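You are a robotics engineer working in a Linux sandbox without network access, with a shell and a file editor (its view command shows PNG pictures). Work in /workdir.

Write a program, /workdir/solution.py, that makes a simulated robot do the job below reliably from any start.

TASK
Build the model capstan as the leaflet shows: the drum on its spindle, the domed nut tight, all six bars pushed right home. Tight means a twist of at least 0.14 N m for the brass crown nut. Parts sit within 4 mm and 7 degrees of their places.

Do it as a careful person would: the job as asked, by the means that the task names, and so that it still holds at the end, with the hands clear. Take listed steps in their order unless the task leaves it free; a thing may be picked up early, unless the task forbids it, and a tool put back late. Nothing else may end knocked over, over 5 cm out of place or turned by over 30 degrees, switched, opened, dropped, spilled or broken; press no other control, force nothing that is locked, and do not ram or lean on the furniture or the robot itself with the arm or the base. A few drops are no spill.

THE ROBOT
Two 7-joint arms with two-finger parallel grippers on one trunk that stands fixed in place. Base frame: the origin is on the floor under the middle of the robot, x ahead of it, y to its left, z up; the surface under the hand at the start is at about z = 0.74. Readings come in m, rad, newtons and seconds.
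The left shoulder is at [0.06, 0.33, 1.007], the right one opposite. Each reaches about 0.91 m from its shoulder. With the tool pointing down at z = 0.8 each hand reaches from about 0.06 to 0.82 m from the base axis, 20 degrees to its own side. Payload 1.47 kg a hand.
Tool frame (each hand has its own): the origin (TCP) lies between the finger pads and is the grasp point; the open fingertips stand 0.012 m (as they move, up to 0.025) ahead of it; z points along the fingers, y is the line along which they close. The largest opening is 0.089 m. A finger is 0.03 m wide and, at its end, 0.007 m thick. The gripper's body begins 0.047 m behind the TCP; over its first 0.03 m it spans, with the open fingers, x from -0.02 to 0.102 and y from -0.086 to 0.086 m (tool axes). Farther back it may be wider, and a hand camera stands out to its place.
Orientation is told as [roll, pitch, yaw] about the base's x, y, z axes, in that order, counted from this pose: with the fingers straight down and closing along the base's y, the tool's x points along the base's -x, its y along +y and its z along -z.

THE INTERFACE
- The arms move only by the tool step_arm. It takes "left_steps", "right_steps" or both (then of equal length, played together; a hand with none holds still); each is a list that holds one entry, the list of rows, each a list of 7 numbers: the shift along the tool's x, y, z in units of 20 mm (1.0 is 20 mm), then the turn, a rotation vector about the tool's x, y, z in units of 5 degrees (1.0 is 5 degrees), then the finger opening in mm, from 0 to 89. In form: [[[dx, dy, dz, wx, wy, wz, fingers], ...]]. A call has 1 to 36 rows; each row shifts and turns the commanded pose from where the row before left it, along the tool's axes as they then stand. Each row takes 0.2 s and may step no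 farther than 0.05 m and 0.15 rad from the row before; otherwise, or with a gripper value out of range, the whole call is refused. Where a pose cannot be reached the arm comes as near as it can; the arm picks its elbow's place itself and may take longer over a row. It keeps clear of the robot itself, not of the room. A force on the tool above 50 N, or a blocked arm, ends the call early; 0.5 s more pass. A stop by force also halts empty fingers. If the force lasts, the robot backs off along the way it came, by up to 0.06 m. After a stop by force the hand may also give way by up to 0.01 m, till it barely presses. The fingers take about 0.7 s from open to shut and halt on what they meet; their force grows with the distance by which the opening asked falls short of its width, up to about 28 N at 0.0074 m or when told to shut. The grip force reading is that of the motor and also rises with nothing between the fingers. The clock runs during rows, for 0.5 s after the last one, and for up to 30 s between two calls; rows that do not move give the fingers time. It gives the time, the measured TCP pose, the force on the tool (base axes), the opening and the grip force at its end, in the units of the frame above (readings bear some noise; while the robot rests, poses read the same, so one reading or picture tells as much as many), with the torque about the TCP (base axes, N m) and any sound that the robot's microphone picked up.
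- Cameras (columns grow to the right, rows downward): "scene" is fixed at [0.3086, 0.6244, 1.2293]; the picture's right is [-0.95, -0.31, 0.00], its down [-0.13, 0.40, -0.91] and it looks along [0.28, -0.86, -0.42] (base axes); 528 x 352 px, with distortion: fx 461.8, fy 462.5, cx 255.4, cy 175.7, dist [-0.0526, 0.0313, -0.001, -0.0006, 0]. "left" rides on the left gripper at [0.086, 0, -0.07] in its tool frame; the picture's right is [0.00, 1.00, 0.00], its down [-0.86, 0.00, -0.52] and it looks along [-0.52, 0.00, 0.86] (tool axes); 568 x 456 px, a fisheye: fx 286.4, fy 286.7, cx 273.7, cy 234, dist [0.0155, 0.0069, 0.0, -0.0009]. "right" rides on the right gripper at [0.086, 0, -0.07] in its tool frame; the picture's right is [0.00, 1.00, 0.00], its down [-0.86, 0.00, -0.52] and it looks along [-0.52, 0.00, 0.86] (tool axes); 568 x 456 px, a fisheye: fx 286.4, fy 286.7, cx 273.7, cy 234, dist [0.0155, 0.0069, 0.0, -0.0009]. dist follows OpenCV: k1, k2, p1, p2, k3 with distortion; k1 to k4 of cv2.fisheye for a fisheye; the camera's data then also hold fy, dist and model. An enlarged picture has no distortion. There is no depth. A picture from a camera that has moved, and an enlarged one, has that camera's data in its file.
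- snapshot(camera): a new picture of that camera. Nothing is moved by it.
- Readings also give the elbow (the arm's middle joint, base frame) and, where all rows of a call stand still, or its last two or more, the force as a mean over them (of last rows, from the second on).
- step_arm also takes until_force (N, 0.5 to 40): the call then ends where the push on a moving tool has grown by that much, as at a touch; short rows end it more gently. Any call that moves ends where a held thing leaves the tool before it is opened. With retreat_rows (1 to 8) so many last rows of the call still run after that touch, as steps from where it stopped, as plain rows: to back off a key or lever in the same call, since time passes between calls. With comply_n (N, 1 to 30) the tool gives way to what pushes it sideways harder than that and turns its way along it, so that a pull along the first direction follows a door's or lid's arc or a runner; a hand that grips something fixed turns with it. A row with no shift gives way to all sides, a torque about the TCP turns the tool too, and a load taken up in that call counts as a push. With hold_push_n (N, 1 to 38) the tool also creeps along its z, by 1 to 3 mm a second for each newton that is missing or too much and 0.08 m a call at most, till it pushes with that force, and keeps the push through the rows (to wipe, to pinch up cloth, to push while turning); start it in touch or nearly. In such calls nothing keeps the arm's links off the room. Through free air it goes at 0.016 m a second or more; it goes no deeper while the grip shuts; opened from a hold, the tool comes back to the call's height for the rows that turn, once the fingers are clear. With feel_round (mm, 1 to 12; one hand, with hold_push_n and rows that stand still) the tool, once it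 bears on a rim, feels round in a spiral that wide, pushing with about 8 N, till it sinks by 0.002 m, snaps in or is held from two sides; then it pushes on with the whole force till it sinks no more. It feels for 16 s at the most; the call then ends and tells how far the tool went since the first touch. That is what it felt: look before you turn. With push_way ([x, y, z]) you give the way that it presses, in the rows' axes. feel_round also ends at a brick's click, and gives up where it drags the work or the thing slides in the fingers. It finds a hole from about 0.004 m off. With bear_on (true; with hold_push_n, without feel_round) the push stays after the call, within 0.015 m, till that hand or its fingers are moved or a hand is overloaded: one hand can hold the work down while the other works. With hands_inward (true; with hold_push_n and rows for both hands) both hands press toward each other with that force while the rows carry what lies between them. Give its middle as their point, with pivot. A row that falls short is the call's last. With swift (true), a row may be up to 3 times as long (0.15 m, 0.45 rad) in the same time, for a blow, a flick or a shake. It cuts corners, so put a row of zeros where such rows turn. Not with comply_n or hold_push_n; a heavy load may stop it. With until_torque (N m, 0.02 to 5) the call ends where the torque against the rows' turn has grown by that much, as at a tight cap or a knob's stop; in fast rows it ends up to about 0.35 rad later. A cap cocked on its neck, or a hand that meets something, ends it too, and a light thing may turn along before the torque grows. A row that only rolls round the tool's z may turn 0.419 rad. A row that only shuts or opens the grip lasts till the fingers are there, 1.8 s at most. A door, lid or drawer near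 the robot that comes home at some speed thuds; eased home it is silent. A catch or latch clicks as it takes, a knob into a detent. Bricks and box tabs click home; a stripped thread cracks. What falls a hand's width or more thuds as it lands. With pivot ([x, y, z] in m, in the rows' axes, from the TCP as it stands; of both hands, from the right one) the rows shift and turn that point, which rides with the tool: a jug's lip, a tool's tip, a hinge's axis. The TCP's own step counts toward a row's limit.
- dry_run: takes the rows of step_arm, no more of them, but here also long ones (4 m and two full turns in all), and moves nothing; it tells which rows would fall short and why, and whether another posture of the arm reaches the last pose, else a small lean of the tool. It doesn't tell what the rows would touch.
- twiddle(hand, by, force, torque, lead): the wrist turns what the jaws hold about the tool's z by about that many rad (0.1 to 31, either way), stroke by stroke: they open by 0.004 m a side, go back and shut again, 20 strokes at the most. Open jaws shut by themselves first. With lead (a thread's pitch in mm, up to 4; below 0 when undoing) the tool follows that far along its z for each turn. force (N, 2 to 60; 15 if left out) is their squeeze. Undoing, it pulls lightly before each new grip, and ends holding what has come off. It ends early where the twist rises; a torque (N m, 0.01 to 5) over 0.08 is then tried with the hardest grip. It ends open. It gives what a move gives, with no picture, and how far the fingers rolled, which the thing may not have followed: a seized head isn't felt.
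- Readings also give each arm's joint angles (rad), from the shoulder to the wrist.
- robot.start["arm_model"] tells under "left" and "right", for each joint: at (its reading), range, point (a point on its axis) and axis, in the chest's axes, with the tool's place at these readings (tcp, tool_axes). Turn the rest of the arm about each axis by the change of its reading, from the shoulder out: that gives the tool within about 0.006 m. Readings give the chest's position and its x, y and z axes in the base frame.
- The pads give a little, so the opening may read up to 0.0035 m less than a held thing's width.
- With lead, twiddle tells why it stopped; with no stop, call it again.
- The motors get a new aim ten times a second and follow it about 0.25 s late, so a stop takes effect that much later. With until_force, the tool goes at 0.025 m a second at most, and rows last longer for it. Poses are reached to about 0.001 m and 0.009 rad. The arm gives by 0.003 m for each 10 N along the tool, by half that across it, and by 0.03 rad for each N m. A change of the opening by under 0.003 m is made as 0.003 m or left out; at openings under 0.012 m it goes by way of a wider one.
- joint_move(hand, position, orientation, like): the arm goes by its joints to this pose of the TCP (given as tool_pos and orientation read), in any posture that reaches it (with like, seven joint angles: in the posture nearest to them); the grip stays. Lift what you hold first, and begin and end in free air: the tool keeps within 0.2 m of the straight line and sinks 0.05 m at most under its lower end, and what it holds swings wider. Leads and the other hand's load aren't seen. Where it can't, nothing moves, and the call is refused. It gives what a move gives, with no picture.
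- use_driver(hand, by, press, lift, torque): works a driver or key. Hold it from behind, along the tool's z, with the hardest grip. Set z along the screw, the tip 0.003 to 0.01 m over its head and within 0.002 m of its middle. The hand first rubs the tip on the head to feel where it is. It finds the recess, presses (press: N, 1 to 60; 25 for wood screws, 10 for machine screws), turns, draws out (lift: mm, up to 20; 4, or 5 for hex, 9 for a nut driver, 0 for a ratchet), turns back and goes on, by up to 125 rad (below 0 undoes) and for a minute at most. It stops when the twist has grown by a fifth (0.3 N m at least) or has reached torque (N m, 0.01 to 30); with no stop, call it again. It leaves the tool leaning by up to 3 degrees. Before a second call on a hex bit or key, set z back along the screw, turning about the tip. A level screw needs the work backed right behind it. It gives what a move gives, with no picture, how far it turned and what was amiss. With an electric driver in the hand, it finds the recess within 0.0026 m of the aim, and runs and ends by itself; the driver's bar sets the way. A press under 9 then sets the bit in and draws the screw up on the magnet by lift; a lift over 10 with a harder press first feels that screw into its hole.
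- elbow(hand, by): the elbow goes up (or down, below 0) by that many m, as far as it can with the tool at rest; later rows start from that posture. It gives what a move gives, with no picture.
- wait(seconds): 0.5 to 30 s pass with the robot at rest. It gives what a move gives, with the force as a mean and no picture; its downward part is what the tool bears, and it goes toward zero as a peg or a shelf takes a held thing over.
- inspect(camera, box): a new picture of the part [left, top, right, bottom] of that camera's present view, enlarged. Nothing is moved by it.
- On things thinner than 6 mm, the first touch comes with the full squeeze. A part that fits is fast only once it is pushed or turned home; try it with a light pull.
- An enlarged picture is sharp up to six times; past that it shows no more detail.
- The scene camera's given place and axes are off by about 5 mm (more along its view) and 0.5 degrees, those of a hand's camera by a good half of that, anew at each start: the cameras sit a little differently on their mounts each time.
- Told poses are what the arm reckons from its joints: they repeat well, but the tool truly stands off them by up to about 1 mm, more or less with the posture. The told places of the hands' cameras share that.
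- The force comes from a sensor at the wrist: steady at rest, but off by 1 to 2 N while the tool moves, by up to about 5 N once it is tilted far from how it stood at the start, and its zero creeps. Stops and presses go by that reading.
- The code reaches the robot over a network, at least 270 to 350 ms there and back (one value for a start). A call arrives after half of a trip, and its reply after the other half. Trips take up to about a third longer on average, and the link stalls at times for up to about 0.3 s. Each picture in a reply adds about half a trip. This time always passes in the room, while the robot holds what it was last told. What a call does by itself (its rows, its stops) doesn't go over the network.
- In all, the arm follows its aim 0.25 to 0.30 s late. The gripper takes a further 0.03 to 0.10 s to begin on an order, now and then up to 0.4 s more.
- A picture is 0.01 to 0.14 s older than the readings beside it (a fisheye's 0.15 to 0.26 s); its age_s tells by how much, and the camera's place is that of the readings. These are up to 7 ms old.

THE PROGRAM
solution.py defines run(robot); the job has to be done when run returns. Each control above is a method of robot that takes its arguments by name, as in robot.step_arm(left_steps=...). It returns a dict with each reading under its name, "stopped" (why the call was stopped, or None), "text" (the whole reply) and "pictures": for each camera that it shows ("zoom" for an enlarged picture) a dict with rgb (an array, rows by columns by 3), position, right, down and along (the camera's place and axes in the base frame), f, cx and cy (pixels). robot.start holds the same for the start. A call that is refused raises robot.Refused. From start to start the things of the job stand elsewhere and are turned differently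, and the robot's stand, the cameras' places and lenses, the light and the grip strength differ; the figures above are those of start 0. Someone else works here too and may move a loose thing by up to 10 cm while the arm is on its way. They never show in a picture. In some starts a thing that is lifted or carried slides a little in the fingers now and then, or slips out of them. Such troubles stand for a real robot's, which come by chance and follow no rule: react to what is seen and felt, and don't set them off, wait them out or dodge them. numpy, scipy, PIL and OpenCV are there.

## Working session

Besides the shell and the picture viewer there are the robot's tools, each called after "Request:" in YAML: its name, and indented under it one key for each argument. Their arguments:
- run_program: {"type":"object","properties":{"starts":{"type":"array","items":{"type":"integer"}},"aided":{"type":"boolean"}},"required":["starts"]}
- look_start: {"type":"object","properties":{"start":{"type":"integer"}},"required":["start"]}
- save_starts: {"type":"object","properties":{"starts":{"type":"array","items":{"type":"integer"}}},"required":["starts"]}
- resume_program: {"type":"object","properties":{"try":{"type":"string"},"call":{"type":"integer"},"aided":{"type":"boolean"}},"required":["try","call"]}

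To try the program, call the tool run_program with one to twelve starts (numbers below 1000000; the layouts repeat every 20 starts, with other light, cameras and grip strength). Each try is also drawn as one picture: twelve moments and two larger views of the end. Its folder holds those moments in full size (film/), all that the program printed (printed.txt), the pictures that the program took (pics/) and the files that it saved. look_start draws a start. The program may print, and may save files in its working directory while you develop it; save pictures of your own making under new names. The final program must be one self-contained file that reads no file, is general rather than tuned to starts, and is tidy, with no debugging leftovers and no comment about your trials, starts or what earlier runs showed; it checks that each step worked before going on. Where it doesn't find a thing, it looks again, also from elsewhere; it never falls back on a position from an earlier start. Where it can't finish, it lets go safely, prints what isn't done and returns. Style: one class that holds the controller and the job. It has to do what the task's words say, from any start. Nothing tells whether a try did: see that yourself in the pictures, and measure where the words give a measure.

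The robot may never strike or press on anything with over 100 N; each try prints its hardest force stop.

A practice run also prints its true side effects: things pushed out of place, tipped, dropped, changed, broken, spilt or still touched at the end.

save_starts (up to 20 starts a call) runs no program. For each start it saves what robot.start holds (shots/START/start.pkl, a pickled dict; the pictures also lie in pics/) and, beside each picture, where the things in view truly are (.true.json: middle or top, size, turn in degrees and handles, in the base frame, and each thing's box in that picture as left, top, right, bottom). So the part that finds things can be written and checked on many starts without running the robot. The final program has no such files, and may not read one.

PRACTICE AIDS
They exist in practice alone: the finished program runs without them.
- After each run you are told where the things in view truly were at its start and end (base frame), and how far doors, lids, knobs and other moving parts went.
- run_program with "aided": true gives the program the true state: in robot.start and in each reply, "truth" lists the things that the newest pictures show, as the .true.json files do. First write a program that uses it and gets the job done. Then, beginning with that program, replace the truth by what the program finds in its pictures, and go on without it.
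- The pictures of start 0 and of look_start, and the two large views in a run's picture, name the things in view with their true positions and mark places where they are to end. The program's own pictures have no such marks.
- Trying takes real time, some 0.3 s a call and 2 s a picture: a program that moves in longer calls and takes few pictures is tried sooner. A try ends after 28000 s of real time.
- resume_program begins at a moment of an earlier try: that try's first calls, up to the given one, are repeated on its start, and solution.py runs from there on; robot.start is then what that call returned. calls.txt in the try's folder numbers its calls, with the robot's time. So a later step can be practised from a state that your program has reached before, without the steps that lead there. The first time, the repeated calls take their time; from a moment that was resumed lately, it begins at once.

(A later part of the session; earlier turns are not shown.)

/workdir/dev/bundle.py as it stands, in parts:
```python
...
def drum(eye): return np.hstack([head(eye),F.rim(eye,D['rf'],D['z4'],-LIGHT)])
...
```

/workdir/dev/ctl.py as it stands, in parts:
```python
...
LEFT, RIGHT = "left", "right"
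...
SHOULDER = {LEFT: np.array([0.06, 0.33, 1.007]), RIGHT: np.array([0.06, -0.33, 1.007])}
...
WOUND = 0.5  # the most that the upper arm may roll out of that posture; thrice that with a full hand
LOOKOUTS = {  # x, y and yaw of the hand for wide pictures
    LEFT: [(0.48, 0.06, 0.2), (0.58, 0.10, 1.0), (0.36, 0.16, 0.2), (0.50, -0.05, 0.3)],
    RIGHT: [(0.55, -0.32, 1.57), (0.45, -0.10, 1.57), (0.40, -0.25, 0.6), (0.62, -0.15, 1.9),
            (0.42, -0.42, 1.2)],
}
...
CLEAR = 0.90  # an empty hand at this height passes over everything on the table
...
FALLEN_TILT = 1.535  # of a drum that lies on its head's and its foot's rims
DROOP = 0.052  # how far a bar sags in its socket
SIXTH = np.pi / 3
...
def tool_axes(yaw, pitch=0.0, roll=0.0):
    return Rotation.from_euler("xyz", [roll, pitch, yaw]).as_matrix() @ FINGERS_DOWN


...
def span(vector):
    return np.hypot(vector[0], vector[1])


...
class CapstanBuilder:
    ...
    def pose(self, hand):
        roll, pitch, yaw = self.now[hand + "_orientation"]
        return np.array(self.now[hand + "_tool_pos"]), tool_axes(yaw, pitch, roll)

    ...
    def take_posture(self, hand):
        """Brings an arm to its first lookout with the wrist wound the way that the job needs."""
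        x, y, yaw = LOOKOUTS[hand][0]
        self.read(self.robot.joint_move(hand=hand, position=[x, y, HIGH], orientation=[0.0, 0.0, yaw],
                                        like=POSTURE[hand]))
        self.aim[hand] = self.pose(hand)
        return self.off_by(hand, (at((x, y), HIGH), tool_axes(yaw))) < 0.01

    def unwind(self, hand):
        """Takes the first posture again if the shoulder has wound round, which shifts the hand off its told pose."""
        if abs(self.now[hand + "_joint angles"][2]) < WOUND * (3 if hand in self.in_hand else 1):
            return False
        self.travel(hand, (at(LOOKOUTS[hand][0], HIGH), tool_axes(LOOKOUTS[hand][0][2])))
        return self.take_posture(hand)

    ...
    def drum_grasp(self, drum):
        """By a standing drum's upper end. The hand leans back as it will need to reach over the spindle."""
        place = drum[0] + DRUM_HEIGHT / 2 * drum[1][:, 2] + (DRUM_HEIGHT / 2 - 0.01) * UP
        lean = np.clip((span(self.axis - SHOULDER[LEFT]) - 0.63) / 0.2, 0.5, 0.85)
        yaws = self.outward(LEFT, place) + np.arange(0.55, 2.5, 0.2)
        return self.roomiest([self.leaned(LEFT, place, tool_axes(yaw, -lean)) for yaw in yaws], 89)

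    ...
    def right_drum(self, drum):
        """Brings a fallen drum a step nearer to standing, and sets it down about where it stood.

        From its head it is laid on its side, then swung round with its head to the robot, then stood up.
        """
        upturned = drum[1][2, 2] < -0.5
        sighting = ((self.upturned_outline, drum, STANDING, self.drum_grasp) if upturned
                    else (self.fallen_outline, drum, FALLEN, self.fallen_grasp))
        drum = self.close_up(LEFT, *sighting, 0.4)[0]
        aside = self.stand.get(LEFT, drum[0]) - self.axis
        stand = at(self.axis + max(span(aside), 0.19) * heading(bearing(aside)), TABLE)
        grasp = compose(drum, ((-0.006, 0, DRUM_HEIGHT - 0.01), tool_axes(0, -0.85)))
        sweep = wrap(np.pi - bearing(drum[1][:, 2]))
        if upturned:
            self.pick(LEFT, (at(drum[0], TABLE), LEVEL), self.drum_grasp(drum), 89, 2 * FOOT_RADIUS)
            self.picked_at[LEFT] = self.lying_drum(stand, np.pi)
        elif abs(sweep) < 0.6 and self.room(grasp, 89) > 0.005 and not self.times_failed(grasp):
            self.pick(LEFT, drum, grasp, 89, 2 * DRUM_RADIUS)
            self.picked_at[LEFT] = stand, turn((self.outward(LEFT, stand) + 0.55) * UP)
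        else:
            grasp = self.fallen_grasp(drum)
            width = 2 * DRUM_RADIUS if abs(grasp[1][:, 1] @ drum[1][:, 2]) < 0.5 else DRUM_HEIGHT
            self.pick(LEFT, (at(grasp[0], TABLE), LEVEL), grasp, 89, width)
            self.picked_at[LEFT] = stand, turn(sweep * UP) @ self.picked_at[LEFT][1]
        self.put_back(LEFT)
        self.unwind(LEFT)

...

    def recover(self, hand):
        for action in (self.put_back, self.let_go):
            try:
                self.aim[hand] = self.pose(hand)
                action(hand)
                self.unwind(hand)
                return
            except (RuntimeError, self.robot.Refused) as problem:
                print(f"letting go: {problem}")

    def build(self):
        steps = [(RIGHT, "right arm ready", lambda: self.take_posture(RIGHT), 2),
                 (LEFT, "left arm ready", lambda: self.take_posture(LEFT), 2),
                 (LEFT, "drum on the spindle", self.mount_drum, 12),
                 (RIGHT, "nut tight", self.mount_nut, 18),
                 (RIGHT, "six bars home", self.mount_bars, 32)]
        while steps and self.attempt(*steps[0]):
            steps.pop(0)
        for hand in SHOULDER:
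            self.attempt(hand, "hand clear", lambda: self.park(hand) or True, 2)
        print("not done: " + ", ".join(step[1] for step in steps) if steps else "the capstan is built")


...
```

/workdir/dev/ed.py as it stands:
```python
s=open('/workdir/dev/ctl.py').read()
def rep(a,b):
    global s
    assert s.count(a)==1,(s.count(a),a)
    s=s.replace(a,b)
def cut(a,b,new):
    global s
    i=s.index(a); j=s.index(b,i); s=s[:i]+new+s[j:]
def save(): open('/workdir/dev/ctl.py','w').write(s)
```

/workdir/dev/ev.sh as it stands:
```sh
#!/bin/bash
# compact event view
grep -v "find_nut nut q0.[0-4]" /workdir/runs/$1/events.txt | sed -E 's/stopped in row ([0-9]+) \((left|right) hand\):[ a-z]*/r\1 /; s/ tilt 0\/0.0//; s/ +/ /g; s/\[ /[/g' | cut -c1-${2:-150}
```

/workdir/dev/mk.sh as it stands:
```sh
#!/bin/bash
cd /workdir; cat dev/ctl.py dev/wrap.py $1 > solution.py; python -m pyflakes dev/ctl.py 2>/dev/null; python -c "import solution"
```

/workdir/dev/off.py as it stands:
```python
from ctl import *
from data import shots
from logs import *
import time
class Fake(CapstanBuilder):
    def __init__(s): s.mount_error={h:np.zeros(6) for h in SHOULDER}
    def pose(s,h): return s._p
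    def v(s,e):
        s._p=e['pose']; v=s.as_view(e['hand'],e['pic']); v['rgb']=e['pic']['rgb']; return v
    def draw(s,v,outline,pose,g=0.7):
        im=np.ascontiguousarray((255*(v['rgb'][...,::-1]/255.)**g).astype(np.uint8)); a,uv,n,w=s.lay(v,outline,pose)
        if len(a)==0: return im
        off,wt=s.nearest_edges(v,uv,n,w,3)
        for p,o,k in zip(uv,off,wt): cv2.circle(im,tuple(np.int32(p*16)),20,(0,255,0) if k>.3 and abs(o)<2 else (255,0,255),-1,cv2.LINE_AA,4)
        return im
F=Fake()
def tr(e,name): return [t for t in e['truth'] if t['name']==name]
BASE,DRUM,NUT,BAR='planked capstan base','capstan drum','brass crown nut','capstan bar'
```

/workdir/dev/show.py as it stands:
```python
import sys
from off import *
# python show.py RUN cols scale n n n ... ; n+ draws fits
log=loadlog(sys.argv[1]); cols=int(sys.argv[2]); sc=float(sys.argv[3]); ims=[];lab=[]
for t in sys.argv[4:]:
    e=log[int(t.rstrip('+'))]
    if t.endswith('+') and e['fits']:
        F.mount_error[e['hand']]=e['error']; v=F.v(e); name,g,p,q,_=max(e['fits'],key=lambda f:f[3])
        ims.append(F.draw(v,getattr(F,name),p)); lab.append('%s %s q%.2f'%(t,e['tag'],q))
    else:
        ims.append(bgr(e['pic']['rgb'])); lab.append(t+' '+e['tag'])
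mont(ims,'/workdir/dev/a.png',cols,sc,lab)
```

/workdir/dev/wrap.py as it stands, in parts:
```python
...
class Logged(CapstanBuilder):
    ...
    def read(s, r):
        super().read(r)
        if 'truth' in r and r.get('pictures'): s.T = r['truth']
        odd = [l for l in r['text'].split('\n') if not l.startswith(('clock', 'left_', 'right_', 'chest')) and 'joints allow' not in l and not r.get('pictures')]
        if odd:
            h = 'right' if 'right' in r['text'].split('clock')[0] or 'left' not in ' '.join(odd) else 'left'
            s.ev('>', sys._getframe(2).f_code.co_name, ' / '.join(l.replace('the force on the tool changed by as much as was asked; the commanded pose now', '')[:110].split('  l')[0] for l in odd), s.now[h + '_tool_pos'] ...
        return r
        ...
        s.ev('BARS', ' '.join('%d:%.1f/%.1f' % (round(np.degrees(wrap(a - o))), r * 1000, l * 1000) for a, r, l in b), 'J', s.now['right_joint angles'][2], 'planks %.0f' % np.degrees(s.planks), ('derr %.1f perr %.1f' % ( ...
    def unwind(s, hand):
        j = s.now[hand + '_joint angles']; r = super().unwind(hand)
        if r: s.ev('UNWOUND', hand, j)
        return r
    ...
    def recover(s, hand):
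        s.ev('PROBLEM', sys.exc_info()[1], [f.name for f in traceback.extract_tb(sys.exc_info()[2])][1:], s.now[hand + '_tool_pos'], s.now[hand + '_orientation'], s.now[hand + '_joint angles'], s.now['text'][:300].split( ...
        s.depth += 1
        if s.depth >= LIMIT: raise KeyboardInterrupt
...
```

Request:
resume_program:
  try: "064_start311"
  call: 92
  aided: true

```text
start 311: the program ran to its end; ended at 245 s after 62 calls; force stops 0; side effects: none; picture: runs/067_start311/film.png
truly, at the start (base frame, m): planked capstan base middle [0.546, -0.113, 0.798], turned 63.0 degrees; capstan drum middle [0.556, 0.06, 0.778], turned -122.0 degrees; capstan bar middle [0.423, -0.304, 0.757], turned -98.0 degrees; capstan bar middle [0.464, -0.312, 0.757], turned -103.0 degrees; capstan bar middle [0.506, -0.319, 0.757], turned -99.0 degrees; capstan bar middle [0.547, -0.327, 0.757], turned -97.0 degrees; capstan bar middle [0.588, -0.334, 0.757], turned -102.0 degrees; capstan bar middle [0.63, -0.342, 0.757], turned -100.0 degrees; brass crown nut middle [0.372, -0.211, 0.748], turned 89.0 degrees; bar rest middle [0.526, -0.323, 0.746], turned -100.0 degrees; orange funnel middle [0.508, 0.21, 0.761], turned -90.0 degrees; brass thumb nut middle [0.573, 0.21, 0.748], turned 90.0 degrees; safety goggles middle [0.15, -0.75, 0.987], turned -180.0 degrees; brass thumb nut middle [0.635, 0.21, 0.748], turned 90.0 degrees; towing winch middle [0.441, 0.285, 0.753], turned -96.0 degrees; ballast bar middle [0.503, 0.285, 0.748], turned -93.0 degrees
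truly, at the end (base frame, m): planked capstan base middle [0.546, -0.113, 0.798], turned 63.0 degrees; capstan drum middle [0.422, 0.048, 0.768], turned 99.0 degrees; capstan bar middle [0.423, -0.304, 0.757], turned -98.0 degrees; capstan bar middle [0.464, -0.312, 0.757], turned -103.0 degrees; capstan bar middle [0.506, -0.319, 0.757], turned -99.0 degrees; capstan bar middle [0.547, -0.327, 0.757], turned -97.0 degrees; capstan bar middle [0.588, -0.334, 0.757], turned -102.0 degrees; capstan bar middle [0.63, -0.342, 0.757], turned -100.0 degrees; brass crown nut middle [0.372, -0.211, 0.748], turned 89.0 degrees; orange funnel middle [0.508, 0.21, 0.761], turned -90.0 degrees; bar rest middle [0.526, -0.323, 0.746], turned -100.0 degrees; brass thumb nut middle [0.573, 0.21, 0.748], turned 90.0 degrees; towing winch middle [0.441, 0.285, 0.753], turned -96.0 degrees; ballast bar middle [0.503, 0.285, 0.748], turned -93.0 degrees; brass thumb nut middle [0.635, 0.21, 0.748], turned 90.0 degrees; ballast bar middle [0.553, 0.285, 0.748], turned -87.0 degrees
drum on the spindle: the part is no longer where it was seen
drum on the spindle: the left hand did not get where it was sent
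letting go: the left hand did not get where it was sent
letting go: the left hand did not get where it was sent
drum on the spindle: the left hand did not get where it was sent
letting go: the left hand did not get where it was sent
letting go: the left hand did not get where it was sent
drum on the spindle: the left hand did not get where it was sent
letting go: the left hand did not get where it was sent
letting go: the left hand did not get where it was sent
drum on the spindle: the left hand did not get where it was sent
letting go: the left hand did not get where it was sent
letting go: the left hand did not get where it was sent
drum on the spindle: the left hand did not get where it was sent
letting go: the left hand did not get where it was sent
letting go: the left hand did not get where it was sent
drum on the spindle: the left hand did not get where it was sent
letting go: the left hand did not get where it was sent
letting go: the left hand did not get where it was sent
drum on the spindle: the left hand did not get where it was sent
letting go: the left hand did not get where it was sent
letting go: the left hand did not get where it was sent
dev limit
```

```bash
cd /workdir; dev/ev.sh 066_start318 260 | grep "PROBLEM\|close_up\|straddle\|fetch_bar\|> " | cut -c1-150| sed -n '3,30p'; echo; dev/ev.sh 067_start311 330 | grep -v "find_drum \(drum\|capstan\)\|find_base" | head -24
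```

```text
 804.6 #19 close_up bar q0.93 [0.5682 -0.2722 0.7582] err [1.1 -0.5 -1.2] tilt 0/0.3 
 804.6 straddle [0.568 -0.272 0.773] swing 1.16 room 92.3
 812.4 > touch r7 [0.569, -0.272, 0.787] [-0.5, -1.0, 1.8]
 812.4 PROBLEM the fingers met something on their way in ['mount_bars', 'fetch_bar', 'pick', 'grip', 'straddle', 'straddle'] [0.569, -0.272, 0.787] [0
 833.5 #24 close_up bar q0.85 [0.5791 -0.297 0.7575] err [0.9 -0.3 -0.5] tilt 90/0.2 
 833.5 straddle [0.579 -0.297 0.773] swing 1.30 room 105.8
 841.2 > touch r7 [0.5796, -0.297, 0.7871] [0.1, -0.8, 0.5]
 841.2 PROBLEM the fingers met something on their way in ['mount_bars', 'fetch_bar', 'pick', 'grip', 'straddle', 'straddle'] [0.5796, -0.297, 0.7871] 
 860.7 #28 close_up bar q0.92 [0.5794 -0.2971 0.7579] err [1. -0.6 -0.9] tilt 90/0.3 
 860.7 straddle [0.576 -0.315 0.778] swing 1.33 room 120.8
 868.8 > touch r8 [0.5756, -0.3149, 0.7871] [-0.1, -0.9, 0.3]
 868.8 PROBLEM the fingers met something on their way in ['mount_bars', 'fetch_bar', 'pick', 'grip', 'straddle', 'straddle'] [0.5756, -0.3149, 0.7871]
 893.3 #33 close_up bar q0.89 [0.5681 -0.272 0.758 ] err [1. -0.4 -1. ] tilt 0/0.3 
 893.3 straddle [0.563 -0.289 0.778] swing 1.19 room 106.2
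 901.4 > touch r8 [0.5634, -0.2894, 0.7869] [-0.5, -1.1, 1.3]
 901.4 PROBLEM the fingers met something on their way in ['mount_bars', 'fetch_bar', 'pick', 'grip', 'straddle', 'straddle'] [0.5634, -0.2894, 0.7869]
 923.0 #37 close_up bar q0.94 [0.5684 -0.2717 0.7573] err [0.6 -0.6 -0.3] tilt 0/0.1 
 923.0 straddle [0.598 -0.176 0.78 ] swing 0.99 room 15.7
 937.3 straddle [0.574 -0.255 0.777] swing 1.13 room 75.1
 962.1 > touch r14 [0.5731, -0.0527, 0.8527] [0.0, -0.9, -0.6]
 972.6 > touch r9 [0.5268, -0.0432, 0.853] [-1.0, -1.8, -0.5]
 993.6 #44 close_up bar q0.91 [0.5708 -0.3314 0.7654] err [3.4 -0.5 -11.4] tilt 92/0.3 
 993.6 straddle [0.571 -0.331 0.78 ] swing 1.40 room 136.5
1023.0 > touch r13 [0.5864, -0.0658, 0.8547] [0.3, -1.0, -0.1]
1040.1 > touch r8 [0.5942, -0.0754, 0.8607] [0.5, -1.7, 0.3]
1059.0 > touch r15 [0.5847, -0.0601, 0.858] [0.6, -1.6, 0.3]
1068.9 > touch r5 [0.5399, -0.0663, 0.8577] [-0.1, -1.2, 0.2]
1081.7 straddle [0.611 -0.056 0.843] swing 1.92 room -25.7

 154.3 #5 find_drum upturned q0.40 [0.5515 0.3668 0.816 ] 
 154.3 #5 find_drum upturned q0.39 [0.8068 -0.2621 0.816 ] 
 154.3 #5 find_drum upturned q1.00 [0.5004 0.0775 0.816 ] 
 163.0 #10 close_up upturned q0.00 [0.5004 0.0775 0.816 ] 
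 163.0 PROBLEM the part is no longer where it was seen ['mount_drum', 'right_drum', 'close_up'] [0.467, 0.076, 0.8676] [-0.004, -0.503, 0.033] [0.571, 0.017, 0.014, 2.461, -0.878, 0.367, -1.74] 2.94 times; it has an f, cx and cy of its own
 165.4 #13 find_drum upturned q0.28 [0.5636 0.3635 0.816 ] 
 165.4 #13 find_drum upturned q0.99 [0.4205 0.0485 0.8159] 
 172.8 #18 close_up upturned q0.81 [0.4204 0.0483 0.816 ] 
 172.8 straddle [0.42 0.048 0.806] swing 0.55 room 57.3
 198.2 > touch r9 [0.3951, 0.0487, 0.7699] [0.5, -0.8, -1.7]
 211.7 > go left hand out of reach, approached as far as the arm can: row 27 (row 27: joint 7 at its end (1 is at the shou [0.4424, 0.056, 0.9643] [0.5, -0.9, -0.8]
 211.7 PROBLEM the left hand did not get where it was sent ['mount_drum', 'right_drum', 'unwind', 'unwind', 'travel', 'go', 'follow'] [0.4424, 0.056, 0.9643] [-0.728, -0.106, 1.187] [-0.499, 0.616, 1.723, 2.313, 1.588, -1.087, -3.061] 
 213.1 > go left hand out of reach, approached as far as the arm can: row 3 (row 3: joint 7 at its end (1 is at the should [0.4441, 0.0579, 0.9633] [0.3, -1.0, -0.8]
 214.6 > go left hand out of reach, approached as far as the arm can: row 3 (row 3: joint 7 at its end (1 is at the should [0.4446, 0.0578, 0.9624] [0.6, -0.9, -0.9]
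 216.1 > go left hand out of reach, approached as far as the arm can: row 3 (row 3: joint 7 at its end (1 is at the should [0.4458, 0.0581, 0.9613] [0.3, -1.0, -0.8]
 216.1 PROBLEM the left hand did not get where it was sent ['mount_drum', 'find', 'travel', 'go', 'follow'] [0.4458, 0.0581, 0.9613] [-0.747, -0.14, 1.171] [-0.475, 0.689, 1.716, 2.334, 1.51, -1.161, -3.06] 
 217.6 > go left hand out of reach, approached as far as the arm can: row 3 (row 3: joint 7 at its end (1 is at the should [0.4473, 0.0586, 0.9595] [0.2, -1.1, -0.5]
 219.1 > go left hand out of reach, approached as far as the arm can: row 3 (row 3: joint 7 at its end (1 is at the should [0.4487, 0.059, 0.9599] [0.5, -0.8, -0.6]
 220.3 > go left hand out of reach, approached as far as the arm can: row 2 (row 2: joint 7 at its end (1 is at the should [0.4484, 0.0633, 0.9632] [0.3, -0.8, -0.8]
 220.3 PROBLEM the left hand did not get where it was sent ['mount_drum', 'find', 'travel', 'go', 'follow'] [0.4484, 0.0633, 0.9632] [-0.768, -0.174, 1.141] [-0.552, 0.536, 1.724, 2.372, 1.541, -1.018, -3.065] 
 221.8 > go left hand out of reach, approached as far as the arm can: row 3 (row 3: joint 7 at its end (1 is at the should [0.4486, 0.0638, 0.9619] [0.4, -0.6, -0.8]
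 223.3 > go left hand out of reach, approached as far as the arm can: row 3 (row 3: joint 7 at its end (1 is at the should [0.449, 0.0633, 0.9612] [0.5, -0.9, -0.8]
 224.6 > go left hand out of reach, approached as far as the arm can: row 2 (row 2: joint 7 at its end (1 is at the should [0.4472, 0.0637, 0.9619] [0.1, -0.6, -0.8]
 224.6 PROBLEM the left hand did not get where it was sent ['mount_drum', 'find', 'travel', 'go', 'follow'] [0.4472, 0.0637, 0.9619] [-0.785, -0.22, 1.108] [-0.599, 0.382, 1.726, 2.407, 1.56, -0.89, -3.054] 
```

```bash
cd /workdir/dev; python - <<'E'
from ed import *
rep('''        x, y, yaw = LOOKOUTS[hand][0]
        self.read(''','''        if self.pose(hand)[0][2] < CLEAR - 0.005:
            raise RuntimeError("the hand is too low for the arm to swing round")
        x, y, yaw = LOOKOUTS[hand][0]
        self.read(''')
rep('''    def unwind(self, hand):
        """Takes the first posture again if the shoulder has wound round, which shifts the hand off its told pose."""
        if abs(self.now[hand + "_joint angles"][2]) < WOUND * (3 if hand in self.in_hand else 1):
''','''    def unwind(self, hand, anyway=False):
        """Takes the first posture again if the shoulder has wound round, which shifts the hand off its told pose."""
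        if not anyway and abs(self.now[hand + "_joint angles"][2]) < WOUND * (3 if hand in self.in_hand else 1):
''')
cut('''    def recover(self, hand):''','''    def build(self):''','''    def recover(self, hand):
        """Sets down what the hand holds, or else lets go, and frees the arm, by its joints alone if need be."""
        for action in (self.put_back, self.let_go, self.take_posture):
            try:
                self.aim[hand] = self.pose(hand)
                action(hand)
                self.unwind(hand, anyway=self.mishaps > 1)
                return
            except (RuntimeError, self.robot.Refused) as problem:
                print(f"letting go: {problem}")

''')
rep('''        lean = np.clip((span(self.axis - SHOULDER[LEFT]) - 0.63) / 0.2, 0.5, 0.85)
''','''        lean = np.clip((span(self.axis - SHOULDER[LEFT]) - 0.63) / 0.2, 0.5, SLANT) if drum[1][2, 2] > 0 else SLANT
''')
rep('tool_axes(0, -0.85)))','tool_axes(0, -SLANT)))')
rep('''DROOP = 0.052''','''SLANT = 0.85  # of the hand to the drum's axis, so that rolling the wrist lays the drum down or stands it up
DROOP = 0.052''')
save()
E
sed -i 's/def unwind(s, hand):/def unwind(s, hand, **k):/; s/r = super().unwind(hand)/r = super().unwind(hand, **k)/' wrap.py
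cd ..; cat dev/stopdrum.py;  cp dev/stopdrum.py dev/probe.py; echo "LIMIT=8" >> dev/probe.py; dev/mk.sh dev/probe.py
```

```text
class StopDrum(Logged):
    def mount_nut(s): raise KeyboardInterrupt
    def plank_angle(s, view):
        if s.stand is None: s.stand = at(s.axis + (0.02, 0.17, 0), TABLE)
        return super().plank_angle(view)
def run(robot):
    j = StopDrum(robot)
    try: j.build()
    except KeyboardInterrupt: print('dev limit')
    finally:
        pickle.dump(j.log, open('log.pkl', 'wb')); open('events.txt', 'w').write('\n'.join(j.events) + '\n')
```

Request:
resume_program:
  try: "064_start311"
  call: 92
  aided: true

```text
start 311: the program ran to its end; ended at 360 s after 112 calls; force stops 0; side effects: none; picture: runs/068_start311/film.png
truly, at the start (base frame, m): planked capstan base middle [0.546, -0.113, 0.798], turned 63.0 degrees; capstan drum middle [0.556, 0.06, 0.778], turned -122.0 degrees; capstan bar middle [0.423, -0.304, 0.757], turned -98.0 degrees; capstan bar middle [0.464, -0.312, 0.757], turned -103.0 degrees; capstan bar middle [0.506, -0.319, 0.757], turned -99.0 degrees; capstan bar middle [0.547, -0.327, 0.757], turned -97.0 degrees; capstan bar middle [0.588, -0.334, 0.757], turned -102.0 degrees; capstan bar middle [0.63, -0.342, 0.757], turned -100.0 degrees; brass crown nut middle [0.372, -0.211, 0.748], turned 89.0 degrees; bar rest middle [0.526, -0.323, 0.746], turned -100.0 degrees; orange funnel middle [0.508, 0.21, 0.761], turned -90.0 degrees; brass thumb nut middle [0.573, 0.21, 0.748], turned 90.0 degrees; safety goggles middle [0.15, -0.75, 0.987], turned -180.0 degrees; brass thumb nut middle [0.635, 0.21, 0.748], turned 90.0 degrees; towing winch middle [0.441, 0.285, 0.753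], turned -96.0 degrees; ballast bar middle [0.503, 0.285, 0.748], turned -93.0 degrees
truly, at the end (base frame, m): planked capstan base middle [0.546, -0.113, 0.798], turned 63.0 degrees; capstan drum middle [0.547, -0.113, 0.807], turned 162.0 degrees; capstan bar middle [0.423, -0.304, 0.757], turned -98.0 degrees; capstan bar middle [0.464, -0.312, 0.757], turned -103.0 degrees; capstan bar middle [0.506, -0.319, 0.757], turned -99.0 degrees; capstan bar middle [0.547, -0.327, 0.757], turned -97.0 degrees; capstan bar middle [0.588, -0.334, 0.757], turned -102.0 degrees; capstan bar middle [0.63, -0.342, 0.757], turned -100.0 degrees; brass crown nut middle [0.372, -0.211, 0.748], turned 89.0 degrees; bar rest middle [0.526, -0.323, 0.746], turned -100.0 degrees; green tugboat deck middle [0.411, 0.512, 0.754], turned -90.0 degrees; towing winch middle [0.441, 0.285, 0.753], turned -96.0 degrees; open tugboat hull middle [0.568, 0.512, 0.788], turned -90.0 degrees; ballast bar middle [0.553, 0.285, 0.748], turned -87.0 degrees; orange funnel middle [0.508, 0.21, 0.761], turned -90.0 degrees; blue rudder servo middle [0.608, 0.285, 0.754], turned -80.0 degrees
drum on the spindle: the part is no longer where it was seen
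dev limit
```

```bash
cd /workdir; dev/ev.sh 064_start314 170 | grep -B32 "does not go into" | grep -v "sight_base\|survey_bars" ; echo; dev/ev.sh 064_start314 170 | grep -B8 -A12 "PROBLEM the fingers met" | grep -v "sight_base\|survey_bars"; echo; dev/ev.sh 064_start315 170 | grep -B8 -A10 "PROBLEM the part slipped" | grep -v "sight_base\|survey_bars"
```

```text
 488.6 #58 sight_held bar q0.54 [0.4984 -0.2276 0.8328] err [2.3 -1.3 -0.7] tilt 89/2.1 
 488.6 #58 sight_held bar q0.55 [0.4997 -0.2236 0.8335] err [-1.9 -1.2 -1.6] tilt 89/1.7 
 488.6 #58 sight_held bar q0.54 [0.4985 -0.2275 0.8325] err [2.2 -1.3 -0.5] tilt 89/2.3 
 488.6 #58 sight_held bar q0.56 [0.4997 -0.2237 0.8338] err [-1.8 -1.2 -1.8] tilt 89/1.8 
 488.6 #58 sight_held bar q0.54 [0.4985 -0.2274 0.8322] err [2.1 -1.3 -0.1] tilt 89/2.6 
 488.6 held [1.8 -0.6 14.9] slid [2. -0.6 0.1] [0. -2.3 0.1]
 497.7 > follow r6 [0.5106, -0.1872, 0.8486] [0.0, 0.0, 0.6]
 503.2 socket q0.65 err 1.2
 507.4 #60 sight_held bar q0.59 [0.4995 -0.2257 0.8344] err [2.4 -1.4 -0.3] tilt 90/0.4 
 507.4 held [2.2 -0.8 14.5] slid [0.4 -0.2 -0.3] [0. -0.1 0.1]
 514.7 > follow r6 [0.5108, -0.1869, 0.8491] [0.0, -0.1, 0.5]
 520.2 socket q0.63 err 0.4
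 524.4 #62 sight_held bar q0.62 [0.4998 -0.2249 0.8313] err [1.9 -0.4 -0.2] tilt 90/0.3 
 524.4 held [1.4 -0.6 14.8] slid [-0.8 0.3 0.2] [0. -0. -0.]
 533.0 > follow r6 [0.5113, -0.1884, 0.8472] [-0.1, -0.7, 0.2]
 538.5 socket q0.66 err 0.3
 542.7 #64 sight_held bar q0.57 [0.4986 -0.2259 0.8334] err [2.5 -1.5 -0.3] tilt 90/0.2 
 542.7 held [2.2 -0.9 14.6] slid [0.8 -0.4 -0.2] [0. 0.3 0.1]
 551.2 > follow r7 [0.5106, -0.1845, 0.8493] [0.1, 0.1, 0.5]
 557.0 socket q0.66 err 0.1
 561.2 #66 sight_held bar q0.57 [0.4955 -0.2296 0.8317] err [7.7 -1.2 -1.4] tilt 90/2.6 
 561.2 held [7. -0.9 13.9] slid [4.7 0.1 -0.7] [-0. -2.4 -0.2]
 569.2 > follow r3 [0.5094, -0.1872, 0.8448] [0.3, -0.6, 0.2]
 574.6 socket q0.65 err 0.4
 578.8 #68 sight_held bar q0.56 [0.4964 -0.2259 0.837 ] err [9.3 -1.5 -3.1] tilt 90/0.2 
 578.8 held [8.6 -0.8 12.4] slid [1.6 0.1 -1.4] [-0. -0.1 -0.2]
 586.7 > follow r2 [0.5103, -0.1869, 0.8471] [0.0, -0.2, 0.3]
 588.2 PROBLEM the bar does not go into the socket ['mount_bars', 'insert_bar'] [0.507, -0.1945, 0.8468] [-0.002, 0.087, 1.227] [0.593, 0.199, -0.279, 2.166, -0.021, 0.83

 655.1 > follow r4 [0.4913, -0.1556, 0.8551] [-0.1, -0.2, 0.3]
 655.1 pushed 0.7
 664.3 BARS 20:0.9/0.0 J -0.133 planks 89 derr 0.2 perr -0.3
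 672.1 #78 close_up bar q0.85 [0.412 -0.2857 0.7582] err [0.5 -1.1 -1.2] tilt 90/0.2 
 672.1 straddle [0.412 -0.286 0.773] swing 1.32 room 58.5
 679.8 > follow r8 [0.4122, -0.2857, 0.777] [-0.3, -0.3, 1.0]
 679.8 PROBLEM the fingers met something on their way in ['mount_bars', 'fetch_bar', 'pick', 'grip', 'straddle', 'straddle'] [0.4122, -0.2857, 0.777] [0.0, 0.002, 1.447] 
 688.0 BARS 20:0.9/0.0 J -0.216 planks 89 derr 0.1 perr -0.3
 696.1 #82 close_up bar q0.82 [0.4118 -0.2871 0.7596] err [2. -1.1 -2.6] tilt 90/0.2 
 696.1 straddle [0.41 -0.305 0.78 ] swing 1.38 room 77.4
 707.9 socket q0.70 err -0.4
 712.8 #84 sight_held bar q0.76 [0.5695 -0.2239 0.831 ] err [-0. -0.5 0. ] tilt 91/1.1 
 712.8 held [-20.9 -0.5 21.6] slid [-2.8 -0.5 2. ] [-0. -0.8 0.2]
 723.3 > follow r15 [0.561, -0.1914, 0.8555] [-0.2, -0.9, 0.7]
 733.1 > follow r4 [0.4771, -0.169, 0.8551] [-0.5, -0.6, 0.4]
 733.1 pushed 0.1

 768.2 pushed 0.4
 777.4 BARS 19:0.2/-0.1 139:1.1/-1.2 -161:1.4/-0.6 -101:0.6/0.8 -41:-0.0/0.6 J 0.061 planks 124 derr 1.6 perr -0.4
 790.6 #89 close_up bar q0.98 [0.4511 -0.2413 0.7578] err [-0.6 -0.3 -0.8] tilt 0/0.4 
 790.6 straddle [0.456 -0.259 0.778] swing 1.66 room 59.8
 804.1 > follow heard: thud / r13 ; the commanded pose is now the measured one [0.3608, 0.4204, 1.0017] [0.6, 0.3, -0.4]
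 810.5 BARS 19:0.1/-0.1 139:1.0/-1.2 -161:1.3/-0.6 -101:0.5/0.8 -41:-0.1/0.7 J 0.079 planks 124 derr 1.6 perr -0.4
 818.8 #93 close_up bar q0.97 [0.3653 -0.2709 0.7459] err [0.1 -0.3 -0.9] tilt 180/0.2 
 818.8 straddle [0.365 -0.271 0.768] swing 1.99 room 121.1
 835.5 socket q0.77 err 0.2
 839.6 #95 sight_held bar q0.79 [0.5794 -0.1439 0.8336] err [0.1 -0.4 0.4] tilt 180/0.6 
 839.6 held [-1.5 -0.4 21.8] slid [-0.9 -0.4 0.5] [0. -0.6 0.2]
```

```bash
cd /workdir; dev/ev.sh 064_start314 170 | sed -n '/^ 4[45][0-9]\./,/^ 660/p' | grep -v "survey_bars\|#58 sight_held" | grep "close_up\|straddle\|sight_base\|DROP\|PROBLEM\|BARS\|#7[0-9]\|> " | cut -c1-140; cd dev; python show.py 064_start314 3 1 57+ 58+ 60+ 62+ 66+ 68+
```

```text
 445.5 > go heard: thud [0.3973, -0.1824, 0.8977] [0.0, -0.1, 0.4]
 451.9 DROP capstan bar from [0.397 -0.182 0.884] (0.158 off axis) -> ([0.535, -0.241, 0.745], 'tilt', 0, 'moved 0.150 axis 0.132')
 451.9 PROBLEM dropped on purpose ['mount_bars', 'insert_bar', 'sight_base', 'travel', 'travel', 'go', 'follow'] [0.3966, -0.182, 0.8976] [0
 460.8 #53 sight_base top q0.96 [0.5378 -0.109 0.769 ] err [0.4 -0.8 0.1] 
 460.8 BARS J -0.129 planks 89 
 468.8 #56 close_up bar q0.92 [0.4099 -0.293 0.758 ] err [0.9 -1. -1. ] tilt 90/0.1 
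 468.8 straddle [0.41 -0.293 0.773] swing 1.34 room 79.6
 484.4 #57 sight_base capstan q0.79 [0.5383 -0.1094 0.7691] err [0.7 -1.2 -0.1] 
 497.7 > follow r6 [0.5106, -0.1872, 0.8486] [0.0, 0.0, 0.6]
 503.2 #59 sight_base capstan q0.79 [0.5387 -0.1094 0.7691] err [0.9 -1.6 -0.1] 
 514.7 > follow r6 [0.5108, -0.1869, 0.8491] [0.0, -0.1, 0.5]
 520.2 #61 sight_base capstan q0.79 [0.5387 -0.1094 0.769 ] err [0.9 -1.5 -0. ] 
 533.0 > follow r6 [0.5113, -0.1884, 0.8472] [-0.1, -0.7, 0.2]
 538.5 #63 sight_base capstan q0.78 [0.5384 -0.1094 0.769 ] err [0.8 -1.2 -0. ] 
 551.2 > follow r7 [0.5106, -0.1845, 0.8493] [0.1, 0.1, 0.5]
 557.0 #65 sight_base capstan q0.80 [0.5382 -0.1096 0.7688] err [0.9 -1.1 0.2] 
 569.2 > follow r3 [0.5094, -0.1872, 0.8448] [0.3, -0.6, 0.2]
 574.6 #67 sight_base capstan q0.79 [0.5385 -0.1094 0.7691] err [0.7 -1.4 -0.1] 
 586.7 > follow r2 [0.5103, -0.1869, 0.8471] [0.0, -0.2, 0.3]
 588.2 PROBLEM the bar does not go into the socket ['mount_bars', 'insert_bar'] [0.507, -0.1945, 0.8468] [-0.002, 0.087, 1.227] [0.593, 0.19
 595.9 > follow r8 [0.4112, -0.2838, 0.778] [0.1, 0.1, 0.4]
 605.9 #69 sight_base top q0.97 [0.5382 -0.1083 0.7689] err [0.3 -0. 0.2] 
 605.9 BARS J -0.014 planks 89 
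 614.8 #72 close_up bar q0.82 [0.5356 -0.2417 0.7458] err [0.4 0.8 -0.8] tilt 0/0.2 
 614.8 straddle [0.536 -0.242 0.768] swing 3.21 room 20.3
 631.8 #73 sight_base capstan q0.78 [0.5389 -0.1087 0.7691] err [-0. -1. -0.1] 
 636.0 #74 sight_held bar q0.77 [0.502 -0.224 0.833] err [0.6 -1.2 -1. ] tilt 1/0.8 
 645.1 > follow r15 [0.5179, -0.1715, 0.8554] [-0.2, -0.6, 0.2]
 655.1 > follow r4 [0.4913, -0.1556, 0.8551] [-0.1, -0.2, 0.3]
 664.3 #75 sight_base top q0.97 [0.5386 -0.1086 0.7691] err [0.8 -0.3 0.1] 
 664.3 BARS 20:0.9/0.0 J -0.133 planks 89 derr 0.2 perr -0.3
 672.1 #78 close_up bar q0.85 [0.412 -0.2857 0.7582] err [0.5 -1.1 -1.2] tilt 90/0.2 
 672.1 straddle [0.412 -0.286 0.773] swing 1.32 room 58.5
 679.8 > follow r8 [0.4122, -0.2857, 0.777] [-0.3, -0.3, 1.0]
 679.8 PROBLEM the fingers met something on their way in ['mount_bars', 'fetch_bar', 'pick', 'grip', 'straddle', 'straddle'] [0.4122, -0.285
 688.0 #79 sight_base top q1.00 [0.5387 -0.1083 0.769 ] err [0.6 -0.4 0.2] 
 688.0 BARS 20:0.9/0.0 J -0.216 planks 89 derr 0.1 perr -0.3
 696.1 #82 close_up bar q0.82 [0.4118 -0.2871 0.7596] err [2. -1.1 -2.6] tilt 90/0.2 
 696.1 straddle [0.41 -0.305 0.78 ] swing 1.38 room 77.4
 707.9 #83 sight_base capstan q0.79 [0.5394 -0.1087 0.769 ] err [0.1 -1.4 0.1] 
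 723.3 > follow r15 [0.561, -0.1914, 0.8555] [-0.2, -0.9, 0.7]
 733.1 > follow r4 [0.4771, -0.169, 0.8551] [-0.5, -0.6, 0.4]
 742.3 #85 sight_base top q0.97 [0.5386 -0.1083 0.7691] err [0.5 -0.3 0.1] 
 742.3 BARS 19:0.9/-0.3 -41:0.5/0.1 J -0.494 planks 89 derr 1.2 perr -0.3
 755.5 #89 close_up bar q0.91 [0.604 -0.3317 0.7581] err [0.5 -1.1 -1.1] tilt 0/0.2 
 755.5 straddle [0.604 -0.332 0.773] swing 1.41 room 75.4
 772.4 #90 sight_base capstan q0.78 [0.5391 -0.1086 0.7691] err [-0.1 -1.2 -0.1] 
 787.2 > follow r16 [0.5533, -0.172, 0.8472] [0.5, -0.9, 0.5]
 796.9 > follow r3 [0.4921, -0.1544, 0.8475] [-0.5, -0.4, 0.6]
 817.6 #92 sight_base top q0.99 [0.5384 -0.108 0.7689] err [0.1 -0.3 0.2] 
 817.6 BARS 20:0.5/0.4 -100:0.4/-0.1 -40:0.5/-0.0 J 0.337 planks 89 derr 1.2 perr -0.3
 830.1 #96 close_up bar q0.92 [0.5623 -0.3252 0.7578] err [0.9 -1.5 -0.8] tilt 0/0.2 
 830.1 straddle [0.562 -0.325 0.773] swing 1.36 room 67.8
 846.5 #97 sight_base capstan q0.77 [0.539 -0.1083 0.769 ] err [0.5 -0.9 -0.1] 
 861.4 > follow r16 [0.554, -0.1722, 0.8484] [0.3, -0.9, 0.4]
 871.2 > follow r4 [0.4914, -0.1545, 0.8484] [0.0, -0.6, -0.3]
 880.3 #99 sight_base top q1.00 [0.5382 -0.1083 0.769 ] err [0.3 -0.1 0.1] 
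 880.3 BARS 20:0.8/0.6 -160:0.6/-0.6 -100:0.6/-0.4 -40:0.2/0.2 J 0.169 planks 89 derr 1.3 perr -0.3
 893.1 #103 close_up bar q0.92 [0.4789 -0.313 0.7579] err [0.9 -1. -0.9] tilt 0/0.2 
 893.1 straddle [0.479 -0.313 0.773] swing 1.39 room 70.1
 907.7 #104 sight_base capstan q0.79 [0.5389 -0.1086 0.7689] err [0.8 -0.7 0.1] 
 922.6 > follow r16 [0.5544, -0.1727, 0.8472] [0.3, -1.0, 0.8]
 932.4 > follow r4 [0.491, -0.1548, 0.8471] [-0.5, -0.5, 0.8]
 941.5 #106 sight_base top q0.97 [0.5387 -0.1083 0.7689] err [0.6 -0.5 0.3] 
 941.5 BARS 20:0.8/1.0 140:0.5/-0.0 -160:0.5/-0.7 -100:0.5/-0.6 -40:0.7/0.4 J 0.065 planks 89 derr 1.3 perr -0.3
 966.4 #112 close_up bar q0.95 [0.5208 -0.3182 0.7577] err [0.1 -0.9 -0.7] tilt 0/0.2 
 966.4 straddle [0.521 -0.318 0.773] swing 1.43 room 69.7
 982.2 #113 sight_base capstan q0.76 [0.5391 -0.1085 0.769 ] err [0.8 -1. -0. ] 
 994.5 > follow r16 [0.5542, -0.1724, 0.8477] [0.4, -0.8, 0.9]
1004.6 > follow r5 [0.5373, -0.1748, 0.8479] [-0.4, -0.5, 0.7]
1012.3 #115 sight_base top q0.97 [0.5389 -0.1081 0.7689] err [0.4 -0.7 0.2] 
1012.3 BARS 7:0.9/0.9 67:1.2/2.2 127:0.8/-1.3 -173:1.0/0.2 -113:0.6/-1.0 -53:0.6/-1.1 J -0.112 planks 89 derr 0.9 perr -0.3
1022.0 straddle [0.542 -0.19 0.844] swing 4.46 room -21.2
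1047.8 #117 sight_base top q1.00 [0.5388 -0.1085 0.769 ] err [0.8 -0.5 0.3] 
1047.8 BARS 7:0.7/0.6 67:1.0/-0.3 127:0.8/-1.9 -173:0.9/-0.4 -113:0.7/-1.2 -53:0.5/-1.3 J -0.075 planks 89 derr 0.8 perr -0.3
1052.8 straddle [0.607 -0.145 0.843] swing 2.32 room -25.7
1074.3 #119 sight_base top q1.00 [0.5388 -0.1084 0.7691] err [0.7 -0.5 0.2] 
1074.3 BARS 7:0.6/0.4 67:0.9/-0.5 127:0.9/-1.3 -173:0.9/-0.7 -113:0.8/-1.5 -53:0.4/-1.5 J -0.091 planks 89 derr 0.5 perr -0.3
1083.9 straddle [0.537 -0.031 0.843] swing 4.18 room -25.7
1110.0 #121 sight_base top q1.00 [0.5387 -0.1081 0.7689] err [0.4 -0.5 0.2] 
1110.0 BARS 6:0.6/0.2 66:0.9/-0.6 126:0.7/-1.4 -174:0.7/-0.8 -114:0.7/-0.5 -54:0.4/-1.6 J 0.051 planks 89 derr 0.1 perr -0.3
1115.3 straddle [0.467 -0.068 0.844] swing 2.07 room -21.2
1136.3 #123 sight_base top q1.00 [0.5386 -0.1081 0.769 ] err [0.4 -0.5 0.1] 
1136.3 BARS 6:0.7/0.2 66:1.0/-0.4 126:0.8/-1.4 -174:0.9/-0.7 -114:0.6/-0.5 -54:0.5/-0.5 J 0.059 planks 89 derr -0.0 perr -0.3
```

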